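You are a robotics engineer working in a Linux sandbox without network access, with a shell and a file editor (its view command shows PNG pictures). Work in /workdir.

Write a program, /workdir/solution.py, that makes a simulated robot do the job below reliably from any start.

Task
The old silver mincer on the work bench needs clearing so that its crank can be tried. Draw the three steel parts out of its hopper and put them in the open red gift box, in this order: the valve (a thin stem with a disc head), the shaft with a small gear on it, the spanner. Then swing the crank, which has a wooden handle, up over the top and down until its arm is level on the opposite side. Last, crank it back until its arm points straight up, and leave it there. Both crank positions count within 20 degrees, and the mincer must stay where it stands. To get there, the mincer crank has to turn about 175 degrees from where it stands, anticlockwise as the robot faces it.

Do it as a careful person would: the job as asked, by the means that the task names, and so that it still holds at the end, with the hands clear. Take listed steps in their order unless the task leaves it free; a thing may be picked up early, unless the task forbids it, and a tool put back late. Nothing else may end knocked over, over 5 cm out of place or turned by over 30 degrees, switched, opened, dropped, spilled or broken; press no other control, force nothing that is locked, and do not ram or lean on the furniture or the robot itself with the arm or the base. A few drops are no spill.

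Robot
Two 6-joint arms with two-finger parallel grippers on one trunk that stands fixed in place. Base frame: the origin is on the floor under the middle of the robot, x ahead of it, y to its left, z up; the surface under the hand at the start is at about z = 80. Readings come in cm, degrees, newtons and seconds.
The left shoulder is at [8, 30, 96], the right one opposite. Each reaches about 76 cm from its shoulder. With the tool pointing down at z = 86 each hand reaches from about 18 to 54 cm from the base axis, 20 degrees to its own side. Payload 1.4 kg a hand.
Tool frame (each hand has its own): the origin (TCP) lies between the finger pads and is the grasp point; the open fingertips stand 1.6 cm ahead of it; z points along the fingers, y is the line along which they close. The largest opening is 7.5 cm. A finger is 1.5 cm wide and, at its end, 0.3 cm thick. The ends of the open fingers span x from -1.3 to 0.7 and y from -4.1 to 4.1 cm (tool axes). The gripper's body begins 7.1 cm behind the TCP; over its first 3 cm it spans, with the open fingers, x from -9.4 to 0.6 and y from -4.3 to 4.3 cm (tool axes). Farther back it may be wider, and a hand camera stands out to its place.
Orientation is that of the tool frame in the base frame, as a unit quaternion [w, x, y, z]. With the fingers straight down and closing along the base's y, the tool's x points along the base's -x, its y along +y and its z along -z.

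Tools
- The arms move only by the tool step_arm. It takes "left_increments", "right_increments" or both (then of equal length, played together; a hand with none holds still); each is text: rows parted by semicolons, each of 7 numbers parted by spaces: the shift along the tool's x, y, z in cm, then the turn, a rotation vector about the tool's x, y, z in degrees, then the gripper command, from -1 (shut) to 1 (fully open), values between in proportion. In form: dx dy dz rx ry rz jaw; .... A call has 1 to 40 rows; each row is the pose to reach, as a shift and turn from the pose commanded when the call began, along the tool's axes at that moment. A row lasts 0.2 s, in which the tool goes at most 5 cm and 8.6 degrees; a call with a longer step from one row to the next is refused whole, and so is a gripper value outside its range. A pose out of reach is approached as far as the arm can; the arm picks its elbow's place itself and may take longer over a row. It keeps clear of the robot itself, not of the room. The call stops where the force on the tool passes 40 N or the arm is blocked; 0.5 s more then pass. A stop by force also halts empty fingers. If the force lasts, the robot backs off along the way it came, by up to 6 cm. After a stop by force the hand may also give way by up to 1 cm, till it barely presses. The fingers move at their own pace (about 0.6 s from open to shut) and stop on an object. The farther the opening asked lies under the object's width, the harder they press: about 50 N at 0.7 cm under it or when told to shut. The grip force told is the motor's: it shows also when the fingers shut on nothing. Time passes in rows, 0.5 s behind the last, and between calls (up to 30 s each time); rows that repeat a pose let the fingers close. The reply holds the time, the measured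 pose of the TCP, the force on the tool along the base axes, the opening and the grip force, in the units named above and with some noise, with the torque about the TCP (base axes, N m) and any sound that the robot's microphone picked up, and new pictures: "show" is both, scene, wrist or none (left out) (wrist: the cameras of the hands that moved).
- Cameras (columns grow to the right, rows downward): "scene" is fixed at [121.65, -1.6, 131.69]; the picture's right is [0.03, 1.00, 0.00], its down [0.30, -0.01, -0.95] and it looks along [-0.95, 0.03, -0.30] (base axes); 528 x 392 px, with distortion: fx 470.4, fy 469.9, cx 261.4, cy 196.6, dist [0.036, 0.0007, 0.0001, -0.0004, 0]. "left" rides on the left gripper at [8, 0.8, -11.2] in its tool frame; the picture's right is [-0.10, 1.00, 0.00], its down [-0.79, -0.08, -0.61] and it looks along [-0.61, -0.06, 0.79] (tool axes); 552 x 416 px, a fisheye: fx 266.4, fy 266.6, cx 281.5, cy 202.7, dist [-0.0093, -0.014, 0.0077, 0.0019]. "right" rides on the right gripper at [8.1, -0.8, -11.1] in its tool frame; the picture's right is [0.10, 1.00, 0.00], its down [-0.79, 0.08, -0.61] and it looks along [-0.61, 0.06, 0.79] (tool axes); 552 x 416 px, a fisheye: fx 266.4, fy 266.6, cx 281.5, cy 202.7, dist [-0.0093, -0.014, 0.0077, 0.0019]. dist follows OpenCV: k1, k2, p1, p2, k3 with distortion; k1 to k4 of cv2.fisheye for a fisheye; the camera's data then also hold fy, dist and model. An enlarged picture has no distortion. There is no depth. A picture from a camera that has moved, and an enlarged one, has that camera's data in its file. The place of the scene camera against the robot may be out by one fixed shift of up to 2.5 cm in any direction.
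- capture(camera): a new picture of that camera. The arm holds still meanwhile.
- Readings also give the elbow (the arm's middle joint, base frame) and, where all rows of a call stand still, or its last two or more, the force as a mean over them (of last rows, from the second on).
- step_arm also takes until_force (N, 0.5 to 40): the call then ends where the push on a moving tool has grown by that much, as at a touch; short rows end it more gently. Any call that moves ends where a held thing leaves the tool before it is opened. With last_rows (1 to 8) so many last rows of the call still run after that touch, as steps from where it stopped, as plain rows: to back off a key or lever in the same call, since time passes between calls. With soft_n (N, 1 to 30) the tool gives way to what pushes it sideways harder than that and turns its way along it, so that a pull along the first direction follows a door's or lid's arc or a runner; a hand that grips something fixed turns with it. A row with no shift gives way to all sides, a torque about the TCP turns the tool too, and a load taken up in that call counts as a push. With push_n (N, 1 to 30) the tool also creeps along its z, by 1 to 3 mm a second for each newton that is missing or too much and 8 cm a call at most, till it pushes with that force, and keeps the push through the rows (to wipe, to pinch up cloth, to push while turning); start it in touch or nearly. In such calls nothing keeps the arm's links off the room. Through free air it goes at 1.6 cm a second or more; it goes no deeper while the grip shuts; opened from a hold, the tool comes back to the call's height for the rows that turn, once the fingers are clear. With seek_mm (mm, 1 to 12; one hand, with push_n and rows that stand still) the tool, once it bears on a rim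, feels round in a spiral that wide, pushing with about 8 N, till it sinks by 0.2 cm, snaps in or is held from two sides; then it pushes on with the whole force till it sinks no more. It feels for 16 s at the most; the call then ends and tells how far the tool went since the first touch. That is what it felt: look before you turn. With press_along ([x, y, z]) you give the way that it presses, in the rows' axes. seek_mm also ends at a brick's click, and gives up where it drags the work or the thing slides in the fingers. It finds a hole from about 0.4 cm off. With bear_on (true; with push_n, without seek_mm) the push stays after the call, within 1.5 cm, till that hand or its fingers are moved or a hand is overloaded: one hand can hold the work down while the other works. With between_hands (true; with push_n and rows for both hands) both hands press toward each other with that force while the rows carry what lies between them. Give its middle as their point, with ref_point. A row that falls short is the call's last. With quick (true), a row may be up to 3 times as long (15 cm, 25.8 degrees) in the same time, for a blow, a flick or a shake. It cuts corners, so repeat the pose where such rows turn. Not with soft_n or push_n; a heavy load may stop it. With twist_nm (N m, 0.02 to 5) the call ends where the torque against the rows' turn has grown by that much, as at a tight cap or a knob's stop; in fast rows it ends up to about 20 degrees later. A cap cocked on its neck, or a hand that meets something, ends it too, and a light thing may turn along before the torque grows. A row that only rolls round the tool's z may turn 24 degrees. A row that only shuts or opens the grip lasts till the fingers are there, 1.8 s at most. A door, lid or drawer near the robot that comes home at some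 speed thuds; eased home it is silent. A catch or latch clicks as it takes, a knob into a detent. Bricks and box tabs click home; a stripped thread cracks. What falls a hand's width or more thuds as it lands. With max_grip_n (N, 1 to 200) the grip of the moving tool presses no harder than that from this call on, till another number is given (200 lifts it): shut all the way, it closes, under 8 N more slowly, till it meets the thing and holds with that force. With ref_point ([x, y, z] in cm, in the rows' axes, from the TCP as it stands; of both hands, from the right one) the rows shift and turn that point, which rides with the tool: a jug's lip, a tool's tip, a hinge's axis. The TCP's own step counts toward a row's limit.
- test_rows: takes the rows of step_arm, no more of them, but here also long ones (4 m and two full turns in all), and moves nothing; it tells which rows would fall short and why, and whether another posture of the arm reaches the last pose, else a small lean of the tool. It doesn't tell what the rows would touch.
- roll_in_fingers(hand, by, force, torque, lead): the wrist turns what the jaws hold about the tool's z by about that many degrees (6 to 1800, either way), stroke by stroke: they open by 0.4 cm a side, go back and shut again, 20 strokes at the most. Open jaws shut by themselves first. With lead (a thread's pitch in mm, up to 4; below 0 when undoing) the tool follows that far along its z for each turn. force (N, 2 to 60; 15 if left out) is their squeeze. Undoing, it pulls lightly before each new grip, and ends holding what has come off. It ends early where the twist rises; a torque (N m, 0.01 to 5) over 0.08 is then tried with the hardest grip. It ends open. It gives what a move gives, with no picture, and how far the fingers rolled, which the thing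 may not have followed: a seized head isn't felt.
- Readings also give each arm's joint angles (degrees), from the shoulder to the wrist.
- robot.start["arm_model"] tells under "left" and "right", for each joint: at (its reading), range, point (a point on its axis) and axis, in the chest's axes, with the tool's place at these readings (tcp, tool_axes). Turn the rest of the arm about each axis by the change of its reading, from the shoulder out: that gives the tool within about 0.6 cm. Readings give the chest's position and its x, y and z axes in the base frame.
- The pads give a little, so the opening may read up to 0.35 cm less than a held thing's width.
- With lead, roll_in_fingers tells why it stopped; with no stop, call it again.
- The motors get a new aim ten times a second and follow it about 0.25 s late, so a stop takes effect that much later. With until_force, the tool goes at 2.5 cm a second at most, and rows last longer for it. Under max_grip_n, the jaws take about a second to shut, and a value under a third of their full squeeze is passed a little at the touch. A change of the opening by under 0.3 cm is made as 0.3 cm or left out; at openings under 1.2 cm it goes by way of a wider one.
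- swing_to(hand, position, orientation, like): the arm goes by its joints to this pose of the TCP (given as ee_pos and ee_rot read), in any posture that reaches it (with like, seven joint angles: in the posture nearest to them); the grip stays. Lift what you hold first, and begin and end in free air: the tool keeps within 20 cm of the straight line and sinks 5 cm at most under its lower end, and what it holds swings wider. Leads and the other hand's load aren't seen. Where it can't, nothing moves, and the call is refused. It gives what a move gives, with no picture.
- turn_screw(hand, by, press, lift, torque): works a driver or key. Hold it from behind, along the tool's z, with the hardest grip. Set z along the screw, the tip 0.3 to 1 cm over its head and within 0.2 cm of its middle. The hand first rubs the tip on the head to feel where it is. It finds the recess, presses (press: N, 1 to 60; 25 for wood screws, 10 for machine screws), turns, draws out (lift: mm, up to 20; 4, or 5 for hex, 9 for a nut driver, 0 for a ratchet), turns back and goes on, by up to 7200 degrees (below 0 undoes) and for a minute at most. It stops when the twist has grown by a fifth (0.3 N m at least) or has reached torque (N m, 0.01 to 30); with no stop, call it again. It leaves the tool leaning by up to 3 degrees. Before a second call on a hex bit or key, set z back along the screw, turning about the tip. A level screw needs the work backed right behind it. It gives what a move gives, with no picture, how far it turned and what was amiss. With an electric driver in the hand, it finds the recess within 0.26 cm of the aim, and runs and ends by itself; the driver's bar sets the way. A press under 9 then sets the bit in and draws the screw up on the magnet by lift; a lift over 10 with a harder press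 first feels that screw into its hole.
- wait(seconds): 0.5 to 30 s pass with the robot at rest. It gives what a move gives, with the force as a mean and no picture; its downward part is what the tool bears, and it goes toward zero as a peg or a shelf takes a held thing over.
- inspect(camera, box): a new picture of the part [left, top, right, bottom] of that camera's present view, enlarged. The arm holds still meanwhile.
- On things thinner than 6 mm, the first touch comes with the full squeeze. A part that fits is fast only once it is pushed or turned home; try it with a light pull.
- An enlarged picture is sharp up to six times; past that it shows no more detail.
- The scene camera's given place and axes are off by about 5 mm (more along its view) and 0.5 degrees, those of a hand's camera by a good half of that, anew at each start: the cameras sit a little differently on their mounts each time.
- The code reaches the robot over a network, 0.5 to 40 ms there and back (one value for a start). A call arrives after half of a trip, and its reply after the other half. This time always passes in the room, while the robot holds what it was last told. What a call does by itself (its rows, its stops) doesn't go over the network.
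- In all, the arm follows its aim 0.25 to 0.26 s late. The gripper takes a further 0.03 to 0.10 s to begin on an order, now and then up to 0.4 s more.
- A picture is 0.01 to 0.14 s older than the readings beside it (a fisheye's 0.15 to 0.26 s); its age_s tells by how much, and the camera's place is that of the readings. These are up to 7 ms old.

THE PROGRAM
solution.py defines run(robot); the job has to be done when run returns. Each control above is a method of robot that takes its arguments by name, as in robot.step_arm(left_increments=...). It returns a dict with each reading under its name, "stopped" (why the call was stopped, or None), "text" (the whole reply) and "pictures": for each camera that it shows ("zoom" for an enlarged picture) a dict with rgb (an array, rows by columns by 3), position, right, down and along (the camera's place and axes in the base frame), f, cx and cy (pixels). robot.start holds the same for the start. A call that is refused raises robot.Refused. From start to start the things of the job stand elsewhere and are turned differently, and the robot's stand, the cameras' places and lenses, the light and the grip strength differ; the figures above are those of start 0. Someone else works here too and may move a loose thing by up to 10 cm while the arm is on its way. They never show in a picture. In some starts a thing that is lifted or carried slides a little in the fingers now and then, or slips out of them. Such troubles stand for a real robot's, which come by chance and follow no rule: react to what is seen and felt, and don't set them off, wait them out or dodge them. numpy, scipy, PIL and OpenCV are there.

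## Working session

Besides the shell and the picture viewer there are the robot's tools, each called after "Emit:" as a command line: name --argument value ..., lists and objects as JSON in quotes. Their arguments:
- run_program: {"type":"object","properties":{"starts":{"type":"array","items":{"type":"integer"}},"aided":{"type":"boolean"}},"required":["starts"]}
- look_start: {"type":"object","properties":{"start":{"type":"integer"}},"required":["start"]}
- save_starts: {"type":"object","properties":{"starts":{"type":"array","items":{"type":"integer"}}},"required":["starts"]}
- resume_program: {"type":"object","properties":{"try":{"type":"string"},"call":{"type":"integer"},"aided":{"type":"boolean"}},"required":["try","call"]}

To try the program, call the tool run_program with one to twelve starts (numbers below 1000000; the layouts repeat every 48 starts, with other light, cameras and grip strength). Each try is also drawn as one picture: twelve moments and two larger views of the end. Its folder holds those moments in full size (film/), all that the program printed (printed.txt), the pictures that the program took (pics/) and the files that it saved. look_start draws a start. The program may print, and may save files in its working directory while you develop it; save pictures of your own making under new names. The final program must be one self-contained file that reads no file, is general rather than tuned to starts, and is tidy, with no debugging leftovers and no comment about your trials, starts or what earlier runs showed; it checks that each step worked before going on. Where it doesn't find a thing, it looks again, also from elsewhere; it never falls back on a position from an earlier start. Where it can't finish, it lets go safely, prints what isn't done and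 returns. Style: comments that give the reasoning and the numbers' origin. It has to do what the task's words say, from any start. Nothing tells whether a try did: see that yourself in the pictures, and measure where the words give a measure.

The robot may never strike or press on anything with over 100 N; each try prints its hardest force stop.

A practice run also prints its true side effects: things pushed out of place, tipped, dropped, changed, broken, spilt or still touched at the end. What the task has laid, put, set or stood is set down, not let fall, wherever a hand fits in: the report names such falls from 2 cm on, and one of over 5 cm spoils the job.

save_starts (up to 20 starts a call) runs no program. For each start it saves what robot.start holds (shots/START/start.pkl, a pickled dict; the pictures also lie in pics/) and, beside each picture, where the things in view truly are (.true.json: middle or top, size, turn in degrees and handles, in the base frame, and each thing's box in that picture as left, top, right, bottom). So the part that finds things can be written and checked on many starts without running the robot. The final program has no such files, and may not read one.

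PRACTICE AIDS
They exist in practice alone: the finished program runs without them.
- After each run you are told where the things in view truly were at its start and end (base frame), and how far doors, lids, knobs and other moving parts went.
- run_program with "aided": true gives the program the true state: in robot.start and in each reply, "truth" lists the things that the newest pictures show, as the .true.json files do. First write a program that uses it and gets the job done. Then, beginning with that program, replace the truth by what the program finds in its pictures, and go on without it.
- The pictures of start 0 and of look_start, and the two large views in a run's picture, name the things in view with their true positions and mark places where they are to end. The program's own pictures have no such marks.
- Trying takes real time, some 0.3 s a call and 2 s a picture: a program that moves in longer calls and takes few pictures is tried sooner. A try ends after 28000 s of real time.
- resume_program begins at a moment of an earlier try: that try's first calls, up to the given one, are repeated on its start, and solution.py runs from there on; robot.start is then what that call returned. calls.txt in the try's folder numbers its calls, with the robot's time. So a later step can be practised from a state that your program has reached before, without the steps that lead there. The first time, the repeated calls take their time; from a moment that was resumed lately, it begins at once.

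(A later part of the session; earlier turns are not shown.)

```bash
cd /workdir && python dev/sm.py 023 | cut -c1-330
```

```text
== 023_start108
   321.7 TROUBLE in survey Trouble("the mincer isn't found")
   347.2 TROUBLE in survey Trouble("the mincer isn't found")
   372.6 TROUBLE in survey Trouble("the mincer isn't found")
   397.9 TROUBLE in survey Trouble("the mincer isn't found")
   423.1 TROUBLE in survey Trouble("the mincer isn't found")
    find_crank 5.0 5.1 49.0 | laying 0.87 0.85 0.81 0.75 0.79 0.77 | descend -0.0 -0.0 0.2 -0.0 0.1 -0.0 | see_near_end 0.001 0.001 0.007 | dist #46:47 #80:24 #81:27 #114:17 #115:11 | search_floor True True True | swing 55>51.7 97>95.1 138>137.4 183>182.2 132>138.3 94>94.6 87>87.1 | push_crank 180.1 90.0
    find_mincer 32(#4 chi3) 29(#152 chi1) 29(#169 chi1) 30(#186 chi1) 30(#203 chi1) 30(#220 chi1)
    see_mincer 31(#5 chi1) 32(#117 chi4) 28(#143 chi4) 27(#145 chi3) 28(#150 chi2) 30(#153 chi0) 27(#155 chi2) 28(#160 chi2) 28(#162 chi3) 27(#167 chi2) 30(#170 chi0) 26(#172 chi2) 26(#177 chi2) 27(#179 chi2) 27(#184 chi3) 29(#187 chi0) 26(#189 chi3) 27(#194 chi3) 29(#196 chi2) 28(#201 chi2) 30(#204 chi0) 26(#206 chi1) 26(#211 c
    see_held 42(#58 chi30)
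== 023_start109
   297.7 TROUBLE in push_crank Trouble("the mincer isn't where it was")
   322.4 TROUBLE in push_crank Trouble("the mincer isn't where it was")
   347.0 TROUBLE in push_crank Trouble("the mincer isn't where it was")
   371.5 TROUBLE in push_crank Trouble("the mincer isn't where it was")
   390.2 TROUBLE in push_crank Trouble("the mincer isn't where it was")
    find_crank 5.5 5.3 45.2 94.1 94.1 94.0 94.5 94.0 | laying 0.86 0.86 0.81 0.79 0.75 0.73 | descend 0.1 -0.1 -0.1 0.0 0.2 0.7 | see_near_end 0.001 0.007 0.001 | dist #44:46 #76:26 #77:15 #108:13 | search_floor True True False | swing 50>46.2 93>91.4 135>134.4 180>178.4 128>134.7 90>90.4 | push_crank 176.4 93.1
    find_mincer 29(#150 chi2) 29(#166 chi1) 29(#182 chi1)
    see_mincer 30(#135 chi1) 31(#137 chi1) 29(#141 chi1) 29(#143 chi2) 29(#148 chi3) 29(#151 chi3) 31(#153 chi4) 28(#157 chi2) 30(#159 chi2) 29(#164 chi3) 27(#167 chi2) 30(#169 chi3) 28(#173 chi1) 29(#175 chi1) 29(#180 chi2) 30(#183 chi1) 30(#185 chi1) 29(#189 chi2) 29(#191 chi2) 30(#196 chi2) 29(#200 chi1)
== 023_start110
   33.5 STOP stopped in row 5 (left hand): the held thing left the tool; the commanded pose is now the measured one [ 65.03   9.68 107.56]
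   33.5 TROUBLE in ease_out Trouble('stopped in row 5 (left hand): the held thing left the tool; the commanded pose is now the measured one')
   33.5 TROUBLE in draw Trouble('stopped in row 5 (left hand): the held thing left the tool; the commanded pose is now the measured one')
   58.3 TROUBLE in draw Trouble("the valve isn't where it was in the hopper")
   96.8 NOTE find_part ('valve at [63.38  7.07 95.99] axis [ 0.75 -0.25  0.62]', 'seated')
   111.0 TROUBLE in draw Trouble('the left hand has missed the valve')
   153.5 TROUBLE in ease_out Trouble('the valve sticks in the hopper')
   153.5 TROUBLE in draw Trouble('the valve sticks in the hopper')
   203.0 TROUBLE in ease_out Trouble('the valve sticks in the hopper')
   203.0 TROUBLE in draw Trouble('the valve sticks in the hopper')
   253.9 TROUBLE in ease_out Trouble('the valve sticks in the hopper')
   253.9 TROUBLE in draw Trouble('the valve sticks in the hopper')
    find_crank 6.2 5.4 6.0 5.4 1.9 -1.1 | dist #45:29
    see_mincer 35(#72 chi25) 32(#86 chi7) 23(#92 chi2)
    see_seated 15(#30 chi4)
== 023_start111
   325.2 TROUBLE in push_crank Trouble("the mincer isn't where it was")
   339.9 TROUBLE in push_crank Trouble("the mincer isn't where it was")
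   364.9 TROUBLE in push_crank Trouble("the mincer isn't where it was")
   384.1 TROUBLE in push_crank Trouble("the mincer isn't where it was")
   414.7 TROUBLE in push_crank Trouble("the mincer isn't where it was")
    find_crank 5.7 5.8 48.0 89.6 91.3 89.4 90.2 88.8 | laying 0.84 0.84 0.81 0.76 0.81 0.8 | descend 0.2 0.0 0.0 -0.1 0.0 0.2 | see_near_end 0.004 0.002 0.013 | dist #44:37 #76:27 #77:22 | search_floor True True False | swing 55>51.1 96>95.0 138>137.8 181>181.0 131>137.4 93>92.9 87>87.1 | push_crank 179.1 90.3
    see_mincer 29(#137 chi8) 30(#139 chi2) 29(#144 chi3) 29(#149 chi3) 28(#158 chi2) 30(#160 chi1) 29(#164 chi1) 29(#166 chi1) 30(#171 chi3) 31(#174 chi1) 30(#176 chi4) 30(#180 chi1) 29(#182 chi2) 31(#187 chi1) 28(#191 chi1) 28(#193 chi1) 28(#198 chi1) 30(#203 chi2) 31(#208 chi1) 29(#212 chi2)
== 023_start113
   324.4 TROUBLE in push_crank Trouble("the mincer isn't where it was")
   349.1 TROUBLE in push_crank Trouble("the mincer isn't where it was")
   410.3 TROUBLE in push_crank Trouble("the mincer isn't where it was")
   434.2 TROUBLE in push_crank Trouble("the mincer isn't where it was")
    find_crank 6.1 5.9 49.3 90.5 89.9 89.5 95.3 91.5 90.4 | laying 0.87 0.82 0.8 0.72 0.86 0.84 | descend 0.2 0.0 0.1 -0.2 0.2 0.8 | see_near_end 0.001 0.001 0.004 | dist #44:43 #76:24 #77:13 #108:10 | search_floor True True False | swing 55>50.6 97>96.1 138>138.9 183>182.5 132>140.1 95>96.1 87>87.7 | push_crank 180.5 90.7 93.0
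    find_mincer 31(#146 chi0) 30(#167 chi1) 32(#218 chi1)
    see_mincer 28(#137 chi4) 27(#139 chi4) 28(#144 chi6) 31(#147 chi0) 30(#149 chi4) 28(#158 chi3) 28(#160 chi4) 28(#165 chi6) 30(#168 chi1) 32(#170 chi5) 29(#174 chi2) 30(#176 chi2) 30(#181 chi3) 31(#186 chi6) 28(#198 chi3) 29(#200 chi2) 30(#205 chi7) 29(#209 chi2) 30(#211 chi2) 30(#216 chi3) 31(#219 chi0) 32(#221 chi3) 29(#225
== 023_start115
   15.4 TROUBLE in find_crank Trouble("the crank isn't found")
   15.4 TROUBLE in survey Trouble("the crank isn't found")
   50.8 TROUBLE in draw Trouble("a pose is out of the left arm's reach")
   79.1 TROUBLE in survey Trouble("the mincer isn't found")
   101.1 TROUBLE in survey Trouble("the mincer isn't found")
   126.0 TROUBLE in survey Trouble("the mincer isn't found")
   133.2 TROUBLE in find_crank Trouble("the crank isn't found")
   133.2 TROUBLE in survey Trouble("the crank isn't found")
   157.0 NOTE set_down valve at [52.55  0.5  83.45] axis [0.83 0.05 0.56]
    find_crank 4.5
    find_mincer 32(#4 chi4) 27(#28 chi1) 26(#38 chi1) 28(#45 chi1) 26(#55 chi1) 27(#60 chi1) 26(#70 chi1)
    see_mincer 32(#5 chi1) 30(#26 chi1) 26(#29 chi0) 25(#31 chi1) 28(#36 chi2) 27(#39 chi1) 28(#41 chi1) 29(#43 chi0) 27(#46 chi1) 26(#48 chi1) 26(#53 chi2) 25(#56 chi1) 30(#58 chi0) 28(#61 chi0) 27(#63 chi2) 26(#68 chi2) 26(#71 chi1) 28(#73 chi1) 31(#75 chi1)
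    see_crank 32(#77 chi2) 31(#78 chi2)
== 023_start116
   237.1 TROUBLE in push_crank Trouble("the mincer isn't where it was")
   265.1 TROUBLE in survey Trouble("the mincer isn't found")
   289.6 TROUBLE in survey Trouble("the mincer isn't found")
   314.3 TROUBLE in survey Trouble("the mincer isn't found")
   339.1 TROUBLE in survey Trouble("the mincer isn't found")
   363.9 TROUBLE in survey Trouble("the mincer isn't found")
    find_crank 6.3 | laying 0.87 0.9 0.81 0.76 0.73 0.72 | descend -0.0 -0.2 -1.0 0.3 0.1 1.6 | see_near_end 0.002 0.004 0.008 | dist #44:30 #76:21 #77:19 #108:33 | search_floor True True True
    find_mincer 32(#125 chi0)
    see_mincer 30(#111 chi1) 29(#113 chi1) 29(#118 chi4) 29(#123 chi2) 31(#126 chi0) 28(#128 chi2) 28(#130 chi2) 29(#135 chi2) 28(#140 chi2) 28(#145 chi2) 29(#147 chi2) 29(#152 chi4) 28(#157 chi3) 28(#162 chi2) 28(#164 chi3) 29(#169 chi3) 28(#174 chi2) 29(#179 chi3) 29(#181 chi2) 29(#186 chi4) 29(#191 chi3) 28(#196 chi3)
== 023_start117
    find_crank 5.8 0.6 56.7 92.8 | laying 0.86 0.87 0.77 0.76 0.67 0.67 | descend -0.0 0.2 0.3 0.5 0.1 0.5 | see_near_end 0.002 0.003 0.01 | dist #46:44 #80:19 #81:19 #114:13 | search_floor True True False | swing 55>48.0 104>101.7 146>144.4 183>182.6 132>140.2 96>96.0 87>87.4 | push_crank 180.2 90.8
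    see_mincer 32(#143 chi2)
    see_held 38(#24 chi26) 24(#26 chi10) 44(#33 chi23) 30(#58 chi11)
== 023_start119
   40.5 move left draw [ 76.68  11.8  112.3 ] err [ 0.1  -0.18 -5.89] 7.1 slack -0.3
    find_crank 5.6 6.0 44.8 91.2 | laying -0.16 0.61 0.6 0.61 -inf 0.75 0.8 -0.13 0.63 0.65 | descend 0.2 0.5 -0.3 -0.1 -0.5 -0.1 | see_near_end 0.004 0.0 0.029 | dist #49:32 #83:22 #84:18 #117:19 | search_floor True True True | swing 50>45.7 92>90.2 133>133.4 178>178.5 183>183.6 134>141.3 97>97.8 87>87.9 | push_crank 182.0 90.8
    see_mincer 32(#148 chi4)
    see_held 00(#26 chi0) 24(#61 chi23) 42(#66 chi23) 12(#67 chi5) 48(#100 chi21)
    see_near_end 31(#80 chi1)
== 023_start120
   210.2 TROUBLE in lay Trouble('the spanner has slid in the fingers')
    find_crank 5.6 5.0 6.1 42.4 91.1 | laying 0.87 0.9 0.8 0.8 0.8 0.8 0.83 | descend -0.0 0.0 -0.0 -0.0 0.1 0.2 0.1 | see_near_end 0.002 0.002 0.101 0.005 | dist #46:48 #80:14 #81:15 | search_floor True False False | swing 50>45.9 90>88.2 131>130.7 176>175.0 183>182.9 133>138.8 94>94.4 87>87.2 | push_crank 180.9 90.4
    see_mincer 31(#166 chi4)
== 023_start121
   324.9 TROUBLE in survey Trouble("the mincer isn't found")
   338.0 TROUBLE in push_crank Trouble("the mincer isn't where it was")
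   362.4 TROUBLE in survey Trouble("the mincer isn't found")
   386.7 TROUBLE in survey Trouble("the mincer isn't found")
   410.6 TROUBLE in survey Trouble("the mincer isn't found")
    find_crank 4.9 4.9 37.8 92.0 | laying 0.9 0.9 0.84 0.84 0.77 0.75 | descend -0.1 -0.2 0.2 0.1 0.3 0.2 | see_near_end 0.001 0.002 0.006 | dist #44:44 #108:15 | search_floor True False False | swing 45>40.1 86>83.7 127>126.8 170>170.4 183>183.0 132>139.2 94>94.7 87>87.0 | push_crank 180.0 90.1
    find_mincer 32(#148 chi0) 32(#171 chi1)
    see_mincer 32(#111 chi1) 28(#139 chi5) 28(#141 chi3) 29(#146 chi1) 27(#151 chi4) 29(#156 chi1) 30(#158 chi1) 28(#162 chi0) 27(#164 chi1) 29(#169 chi3) 31(#172 chi1) 29(#174 chi6) 27(#179 chi1) 28(#181 chi1) 28(#186 chi2) 28(#191 chi5) 26(#196 chi1) 29(#198 chi2) 27(#203 chi2) 29(#208 chi4) 28(#213 chi2)
== 023_start55
   33.7 STOP stopped in row 6 (left hand): the held thing left the tool; the commanded pose is now the measured one [ 68.79   4.53 105.44]
   33.7 TROUBLE in ease_out Trouble('stopped in row 6 (left hand): the held thing left the tool; the commanded pose is now the measured one')
   33.7 TROUBLE in draw Trouble('stopped in row 6 (left hand): the held thing left the tool; the commanded pose is now the measured one')
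    find_crank 5.4 6.3 5.8 49.8 91.1 | laying 0.76 0.75 0.6 0.62 0.69 0.71 | descend 0.1 0.4 -0.4 0.2 -0.3 -0.5 | see_near_end 0.001 0.017 0.011 | dist #58:40 | search_floor True False False | swing 55>51.0 98>95.7 139>138.1 183>182.2 130>137.7 93>92.7 87>87.2 | push_crank 178.3 90.0
    see_mincer 32(#151 chi5)
    see_held 41(#70 chi23)
```

```bash
cd /workdir && ls && wc -l src/*.py && cat src/a_geometry.py src/b_vision.py
```

```text
dev
pics
runs
shots
solution.py
src
src_016
start0
  159 src/a_geometry.py
  207 src/b_vision.py
  108 src/c_things.py
  292 src/d_arms.py
  207 src/e_plan.py
  313 src/f_scene.py
  410 src/g_job.py
   83 src/z_debug.py
 1779 total
from functools import partial
from itertools import product

import cv2
import numpy as np
from numpy.linalg import inv, norm
from scipy.spatial import ConvexHull
from scipy.spatial.transform import Rotation

# ------------------------------------------------------------------ geometry
# Lengths are in cm and angles in degrees; a pose is a 4 x 4 matrix.

X, Y, Z = np.eye(3)


def unit(v):
    return v / (norm(v, axis=-1, keepdims=True) + 1e-12)


def rot(axis, degrees):
    return Rotation.from_rotvec(unit(axis) * np.radians(degrees)).as_matrix()


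def turn_of(R):
    """The rotation vector of R, in degrees."""
    return np.degrees(Rotation.from_matrix(R).as_rotvec())


def pose(position=(0, 0, 0), R=np.eye(3)):
    T = np.eye(4)
    T[:3, :3], T[:3, 3] = R, position
    return T


def apply(T, points):
    return np.asarray(points, float) @ T[:3, :3].T + T[:3, 3]


def shifted(T, by):
    return pose(by) @ T


def backed(T, distance):
    """The tool pose T, drawn back along its fingers."""
    return T @ pose([0, 0, -distance])


def nudged(T, d, centre):
    """T turned by the rotation vector d[3:] (radians) about centre and shifted by d[:3]."""
    R = Rotation.from_rotvec(d[3:]).as_matrix()
    return pose(centre + d[:3] - R @ centre, R) @ T


def nudge_between(A, B, centre):
    """The nudge about centre that takes A to B."""
    E = B @ inv(A)
    return np.r_[apply(E, centre) - centre, np.radians(turn_of(E[:3, :3]))]


def spread(shift, turn, centre, pivot=None, axes=np.eye(3)):
    """Covariance of a nudge about centre, from standard deviations along and about axes through pivot."""
    lever = np.zeros(3) if pivot is None else centre - pivot
    A = np.block([[axes, np.cross(axes.T, lever).T], [np.zeros((3, 3)), axes]])
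    return A @ np.diag(np.r_[shift * np.ones(3), np.radians(turn) * np.ones(3)] ** 2) @ A.T


def line(A, B, step, turn=6.0):
    """Poses on the straight way from A to B, without A."""
    by = turn_of(A[:3, :3].T @ B[:3, :3])
    shift = B[:3, 3] - A[:3, 3]
    n = int(max(1, np.ceil(norm(shift) / step), np.ceil(norm(by) / turn)))
    return [pose(A[:3, 3] + shift * k / n, A[:3, :3] @ rot(by, norm(by) * k / n)) for k in range(1, n + 1)]


def pointing(heading, tilt, roll=0):
    """Tool axes with the fingers tilted up from straight down (90 is level) toward a heading."""
    return rot(Z, heading) @ rot(Y, -tilt) @ np.diag([-1.0, 1.0, -1.0]) @ rot(Z, roll)


def bearing(start, end):
    """The heading from one point to another."""
    return np.degrees(np.arctan2(end[1] - start[1], end[0] - start[0]))


def lathe(profile, sides=12):
    """Corners of a body of revolution about z, from (z, radius) pairs."""
    angles = np.arange(sides) * 2 * np.pi / sides
    grow = 2 / (1 + np.cos(np.pi / sides))  # so that the polygon is as wide as the circle on average
    return np.array([[grow * r * np.cos(a), grow * r * np.sin(a), z] for z, r in profile for a in angles])


def plate(outline, thickness):
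    """Corners of a plate in the yz plane, from (z, y) pairs."""
    return np.array([[x, y, z] for z, y in outline for x in (-thickness / 2, thickness / 2)])


def block(low, high):
    return np.array([[x, y, z] for x in (low[0], high[0]) for y in (low[1], high[1]) for z in (low[2], high[2])])


def placed(T, pieces):
    return [apply(T, piece) for piece in pieces]


class Shape:
    """A union of convex pieces, each given by its corners."""

    def __init__(self, pieces):
        self.pieces = pieces
        self.corners = np.vstack(pieces)
        self.faces, edges = [], []
        for corners in pieces:
            hull = ConvexHull(corners)
            planes = hull.equations
            self.faces.append(planes[np.unique(planes.round(4), axis=0, return_index=True)[1]])
            for i, (triangle, neighbours) in enumerate(zip(hull.simplices, hull.neighbors)):
                for k, j in enumerate(neighbours):
                    if j > i and planes[i, :3] @ planes[j, :3] < 0.99999:
                        a, b = np.delete(triangle, k)
                        edges.append([corners[a], corners[b], planes[i, :3], planes[j, :3]])
        self.edges = np.array(edges)  # two ends and the normals of the two faces

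    def first_hit(self, eye, rays):
        """How far each ray from eye goes until it meets the shape."""
        nearest = np.full(len(rays), np.inf)
        for planes in self.faces:
            slope = rays @ planes[:, :3].T
            t = -(planes[:, :3] @ eye + planes[:, 3]) / np.where(np.abs(slope) < 1e-9, 1e-9, slope)
            enter, leave = np.where(slope < 0, t, 0).max(1), np.where(slope >= 0, t, np.inf).min(1)
            nearest = np.where(enter < leave, np.minimum(nearest, enter), nearest)
        return nearest

    def distance(self, points):
        """A lower bound of each point's distance from the shape, negative inside."""
        return np.min([(points @ planes[:, :3].T + planes[:, 3]).max(-1) for planes in self.faces], axis=0)

    def wire(self, step):
        """Points along all edges, about step apart."""
        points = np.vstack([np.linspace(a, b, 2 + int(norm(b - a) / step)) for a, b, _, _ in self.edges])
        return points[np.unique((2 * points / step).round(), axis=0, return_index=True)[1]]

    def outline(self, eye, step):
        """Points on the pieces' outlines as seen from eye, step radians apart, and their directions."""
        a, b, n1, n2 = self.edges.transpose(1, 0, 2)
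        rim = ((eye - a) * n1).sum(1) * ((eye - a) * n2).sum(1) < 0
        a, b, outward = a[rim], b[rim], (n1 + n2)[rim]
        lengths = norm(unit(b - eye) - unit(a - eye), axis=1)
        ends = np.cumsum(lengths)
        at = np.arange(step / 2, ends[-1], step)
        i = np.searchsorted(ends, at)
        points = b[i] + (a - b)[i] * ((ends[i] - at) / lengths[i])[:, None]
        along = unit((b - a)[i])
        aside = unit(np.cross(along, points - eye))
        aside *= np.sign((aside * outward[i]).sum(1))[:, None]
        # An outline shows only where the eye sees past it, which also drops the seams between pieces.
        free = self.first_hit(eye, unit(points + 0.05 * aside - eye)) > norm(points - eye, axis=1) + 0.4
        return points[free], along[free]


# -------------------------------------------------------------------- vision
# Bare steel takes the colour of whatever it mirrors, so things are found by their outlines: a shape's
# outline is laid over the picture's edges and moved until the two agree.

BINS = 12  # edge directions, 15 degrees apart


class View:
    """A picture with its camera; correction moves the camera from where it is read to where it is."""

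    def __init__(self, picture, correction=np.eye(4)):
        axes = np.array([picture["right"], picture["down"], picture["along"]], float).T
        self.pose = correction @ pose(picture["position"], Rotation.from_matrix(axes).as_matrix())
        self.rgb = picture["rgb"]
        self.shades = blurred(np.log(self.rgb.astype(np.float32) + 25), 0.9)  # steps in these don't depend on the light
        self.focal = np.array([picture["f"], picture.get("fy", picture["f"])])
        self.centre = np.array([picture["cx"], picture["cy"]])
        self.fisheye = picture.get("model") == "fisheye"
        terms = picture.get("dist", [0, 0])[:4 if self.fisheye else 2]
        self.distortion = np.r_[terms[::-1], 1]  # a polynomial in the squared radius
        self.maps = {}

    @property
    def eye(self):
        return self.pose[:3, 3]

    def project(self, points):
        local = (points - self.eye) @ self.pose[:3, :3]
        off, depth = norm(local[..., :2], axis=-1, keepdims=True) + 1e-9, local[..., 2:]
        r = np.arctan2(off, depth) if self.fisheye else off / np.maximum(depth, 0.01)
        r = r * np.polyval(self.distortion, np.minimum(r * r, 2))
        return self.centre + self.focal * local[..., :2] / off * r

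    def rays(self, pixels):
        flat = (np.asarray(pixels, float) - self.centre) / self.focal
        r = off = norm(flat, axis=-1, keepdims=True) + 1e-9
        for _ in range(6):
            r = off / np.polyval(self.distortion, r * r)
        angle = r if self.fisheye else np.arctan(r)
        return np.concatenate([flat / off * np.sin(angle), np.cos(angle)], -1) @ self.pose[:3, :3].T

    def on_level(self, pixels, height):
        """Where the pixels' rays meet a level plane; rays that don't go down end far away."""
        rays = self.rays(pixels)
        return self.eye + rays * (height - self.eye[2]) / np.minimum(rays[..., 2:], -1e-3)

    def shows(self, pixels):
        return ((pixels > 2) & (pixels < np.array(self.rgb.shape[1::-1]) - 3)).all(-1)

    def read(self, image, pixels, *layer):
        """The image's values at the pixels, zero outside."""
        column, row = np.moveaxis(np.rint(pixels).astype(int), -1, 0)
        height, width = self.rgb.shape[:2]
        return image[(*layer, row.clip(0, height - 1), column.clip(0, width - 1))] * self.shows(pixels)

    def thin_edges(self):
        """Edge strength from 0 to 1 for each direction, whatever the light and the grain."""
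        grey = self.shades.mean(2, keepdims=True)
        image = grey + 2 * (self.shades - grey)  # colour steps count double, as shadows make none
        gx, gy = cv2.Sobel(image, -1, 1, 0) / 8, cv2.Sobel(image, -1, 0, 1) / 8
        xx, yy, xy = (blurred(term.mean(2), 0.6) for term in (gx * gx, gy * gy, gx * gy))
        slope, angle = np.sqrt(np.hypot(xx - yy, 2 * xy)), np.arctan2(2 * xy, xx - yy) / 2
        rows, columns = np.indices(slope.shape, dtype=np.float32)
        before, after = (cv2.remap(slope, columns + k * np.cos(angle), rows + k * np.sin(angle), cv2.INTER_LINEAR)
                         for k in (-1, 1))
        grain = max(0.008, 2 * np.median(slope))
        strength = slope ** 2 / (slope ** 2 + grain ** 2 + 0.5 * blurred(slope ** 2, 4))
        strength *= (slope >= before) & (slope > after)
        return np.float32([strength * np.maximum(np.cos(2 * (angle - k * np.pi / BINS)), 0) ** 4
                           for k in range(BINS)])

    def edges(self, blur=0.7):
        """The edges, widened by blur pixels. Wide ones lose their local mean, so that clutter earns nothing."""
        if not self.maps:
            self.maps[0] = self.thin_edges()
        if blur not in self.maps:
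            layers = [np.minimum(blurred(layer, blur) * blur * np.sqrt(2 * np.pi), 1) for layer in self.maps[0]]
            if blur > 1:
                layers = [layer - 0.7 * blurred(layer, 4 * blur) for layer in layers]
            self.maps[blur] = np.float32(layers)
        return self.maps[blur]

    def clear_of(self, points, screens):
        """Which points no screen, a (shape, pose) pair, hides."""
        clear = np.ones(len(points), bool)
        for shape, T in screens:
            eye, local = apply(inv(T), self.eye), apply(inv(T), points)
            clear &= shape.first_hit(eye, unit(local - eye)) > norm(local - eye, axis=1)
        return clear

    def open_pixels(self, level, screens):
        """A mask of the pixels whose rays pass the screens down to a level."""
        rows, columns = np.indices(self.rgb.shape[:2])[:, 2::4, 2::4]
        clear = self.clear_of(self.on_level(np.stack([columns, rows], -1).reshape(-1, 2), level), screens)
        return cv2.resize(np.uint8(clear.reshape(rows.shape)), self.rgb.shape[1::-1], interpolation=cv2.INTER_NEAREST)


def blurred(image, sigma):
    return cv2.GaussianBlur(image, (0, 0), sigma)


class Match:
    """A shape's outline in a view, at the pose guess nudged by d about centre."""

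    def __init__(self, view, shape, guess, centre, screens, d):
        self.view, self.shape, self.guess, self.centre, self.screens, self.d = view, shape, guess, centre, screens, d
        self.points = self.along = self.covariance = self.quality = self.score = self.count = None

    @property
    def pose(self):
        return nudged(self.guess, self.d, self.centre)

    def sample(self, spacing):
        T = self.pose
        points, along = self.shape.outline(apply(inv(T), self.view.eye), spacing / self.view.focal[0])
        clear = self.view.clear_of(apply(T, points), self.screens)
        self.points, self.along = points[clear], along[clear]

    def trace(self):
        """The outline's points in the room and in the picture, their normals and those normals' bins."""
        T = self.pose
        points = apply(T, self.points)
        pixels = self.view.project(points)
        normals = unit(self.view.project(apply(T, self.points + 0.01 * self.along)) - pixels)[:, ::-1] * [1, -1]
        bins = np.rint(np.arctan2(normals[:, 1], normals[:, 0]) / np.pi * BINS).astype(int) % BINS
        return points, pixels, normals, bins

    def across(self, steps):
        """The edge strength on short lines across the outline."""
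        _, pixels, normals, bins = self.trace()
        return self.view.read(self.view.edges(), pixels[:, None] + steps[:, None] * normals[:, None], bins[:, None])

    def refine(self, prior, reaches):
        """Gauss-Newton steps that draw each point to the edges within some pixels' reach of it."""
        self.sample(4)
        for reach in reaches:
            points, pixels, normals, _ = self.trace()
            slide = np.stack([((self.view.project(points + 0.01 * axis) - pixels) * normals).sum(1) / 0.01
                              for axis in np.eye(3)], 1)
            J = np.hstack([slide, np.cross(points - self.centre - self.d[:3], slide)])
            step = 0.5 if reach < 2 else 1
            steps = np.arange(-np.ceil(3 * reach), np.ceil(3 * reach) + 0.1, step)
            pull = self.across(steps) ** 2 * np.exp(-steps ** 2 / (2 * reach ** 2)) * step
            total = pull.sum(1)
            weighted = J.T * total / (total + 0.15) / (4 + reach ** 2)  # a clear edge is good to 2 px
            self.covariance = inv(weighted @ J + prior)
            # The window shortens every offset by about a quarter, which the 1.3 makes up for.
            self.d = self.d + self.covariance @ (1.3 * weighted @ (pull @ steps / (total + 1e-9)) - prior @ self.d)
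        found = self.across(np.array([-1.0, 0, 1])).max(1).sum()
        self.count = self.view.shows(self.trace()[1]).sum()
        self.quality = found / max(self.count, 1)
        self.score = found - 0.15 * self.count - self.d @ prior @ self.d / 2  # clutter alone gives 0.15 a point

    def distinctness(self):
        """How well a steel part stands out: its edges' strength times the square of its contrast, for the worse of
        its wide and its slim stretch. Wood grain has edges but no contrast, and a rim has no wide stretch."""
        points, pixels, normals, _ = self.trace()
        aside = 0.13 * self.view.focal[0] / norm(points - self.view.eye, axis=1, keepdims=True) * normals  # 1.3 mm
        shades, colours = np.moveaxis(self.view.shades, 2, 0), np.arange(3)[:, None]
        step = np.abs(self.view.read(shades, pixels + aside, colours) - self.view.read(shades, pixels - aside, colours))
        contrast = np.minimum(step.max(0) / 0.4, 1) * self.view.shows(pixels + aside) * self.view.shows(pixels - aside)
        edges, wide = self.across(np.array([-1.0, 0, 1])).max(1), norm(self.points[:, :2], axis=1) > 0.7
        return min(edges[on].mean() * contrast[on].mean() ** 2 if on.sum() > 12 else 0 for on in (wide, ~wide))


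def fit(view, shape, guess, centre, doubt, screens=(), draws=4000, finalists=8):
    """The best Match near guess; doubt is the covariance of the nudge about centre."""
    prior, blur = inv(doubt), 4 if view.focal[0] < 500 else 7
    rough = Match(view, shape, guess, centre, screens, np.zeros(6))
    rough.sample(7)
    points, _, _, bins = rough.trace()
    nudges = np.random.default_rng(0).multivariate_normal(np.zeros(6), 1.4 * doubt, draws)
    scores = np.concatenate([
        view.read(view.edges(blur), view.project(points + d[..., :3] + np.cross(d[..., 3:], points - centre)),
                  bins).sum(1) for d in np.array_split(nudges[:, None], 1 + draws // 500)])
    scores -= ((nudges @ prior) * nudges).sum(1) / 2
    spots, chosen = view.project(centre + nudges[:, :3]), []
    for i in np.argsort(-scores)[:400]:  # no more than four finalists to a spot, so that rivals get their turn
        if len(chosen) < finalists and sum(norm(spots[i] - spots[j]) < 2 * blur for j in chosen) < 4:
            chosen.append(i)
    matches = [Match(view, shape, guess, centre, screens, nudges[i]) for i in chosen]
    for match in matches:
        match.refine(prior, [blur] * 3 + [0.7 * blur] * 3)
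        match.refine(prior, [2.5, 2.5, 2, 2, 1.5, 1.5, 1.2, 1.2])
    return max(matches, key=lambda match: match.score)


def likeliest(view, shape, poses, screens, count=10):
    """Of very many poses of a slender shape, each seen about along its x, those that agree best with the edges.
    Their ends lie 1.5 cm apart at least."""
    points, along = shape.outline(-100 * X, 0.005)
    edges = view.edges(3) * view.open_pixels(poses[:, 2, 3].mean(), screens)
    scores = []
    for T in np.array_split(poses, 1 + len(poses) // 1000):
        turned = T[:, :3, :3].transpose(0, 2, 1)
        at = points @ turned + T[:, None, :3, 3]
        pixels = view.project(at)
        way = view.project(at + 0.01 * along @ turned) - pixels
        bins = np.rint(np.arctan2(way[..., 1], way[..., 0]) / np.pi * BINS + BINS / 2).astype(int) % BINS
        scores.extend(view.read(edges, pixels, bins).sum(1))
    ends, chosen = np.array([[0, 0, 5, 1], [0, 0, -5, 1]]).T, []
    for T in poses[np.argsort(scores)[::-1][:1000]]:
        if len(chosen) < count and all(norm((T - other) @ ends, axis=0).max() > 1.5 for other in chosen):
            chosen.append(T)
    return chosen
```

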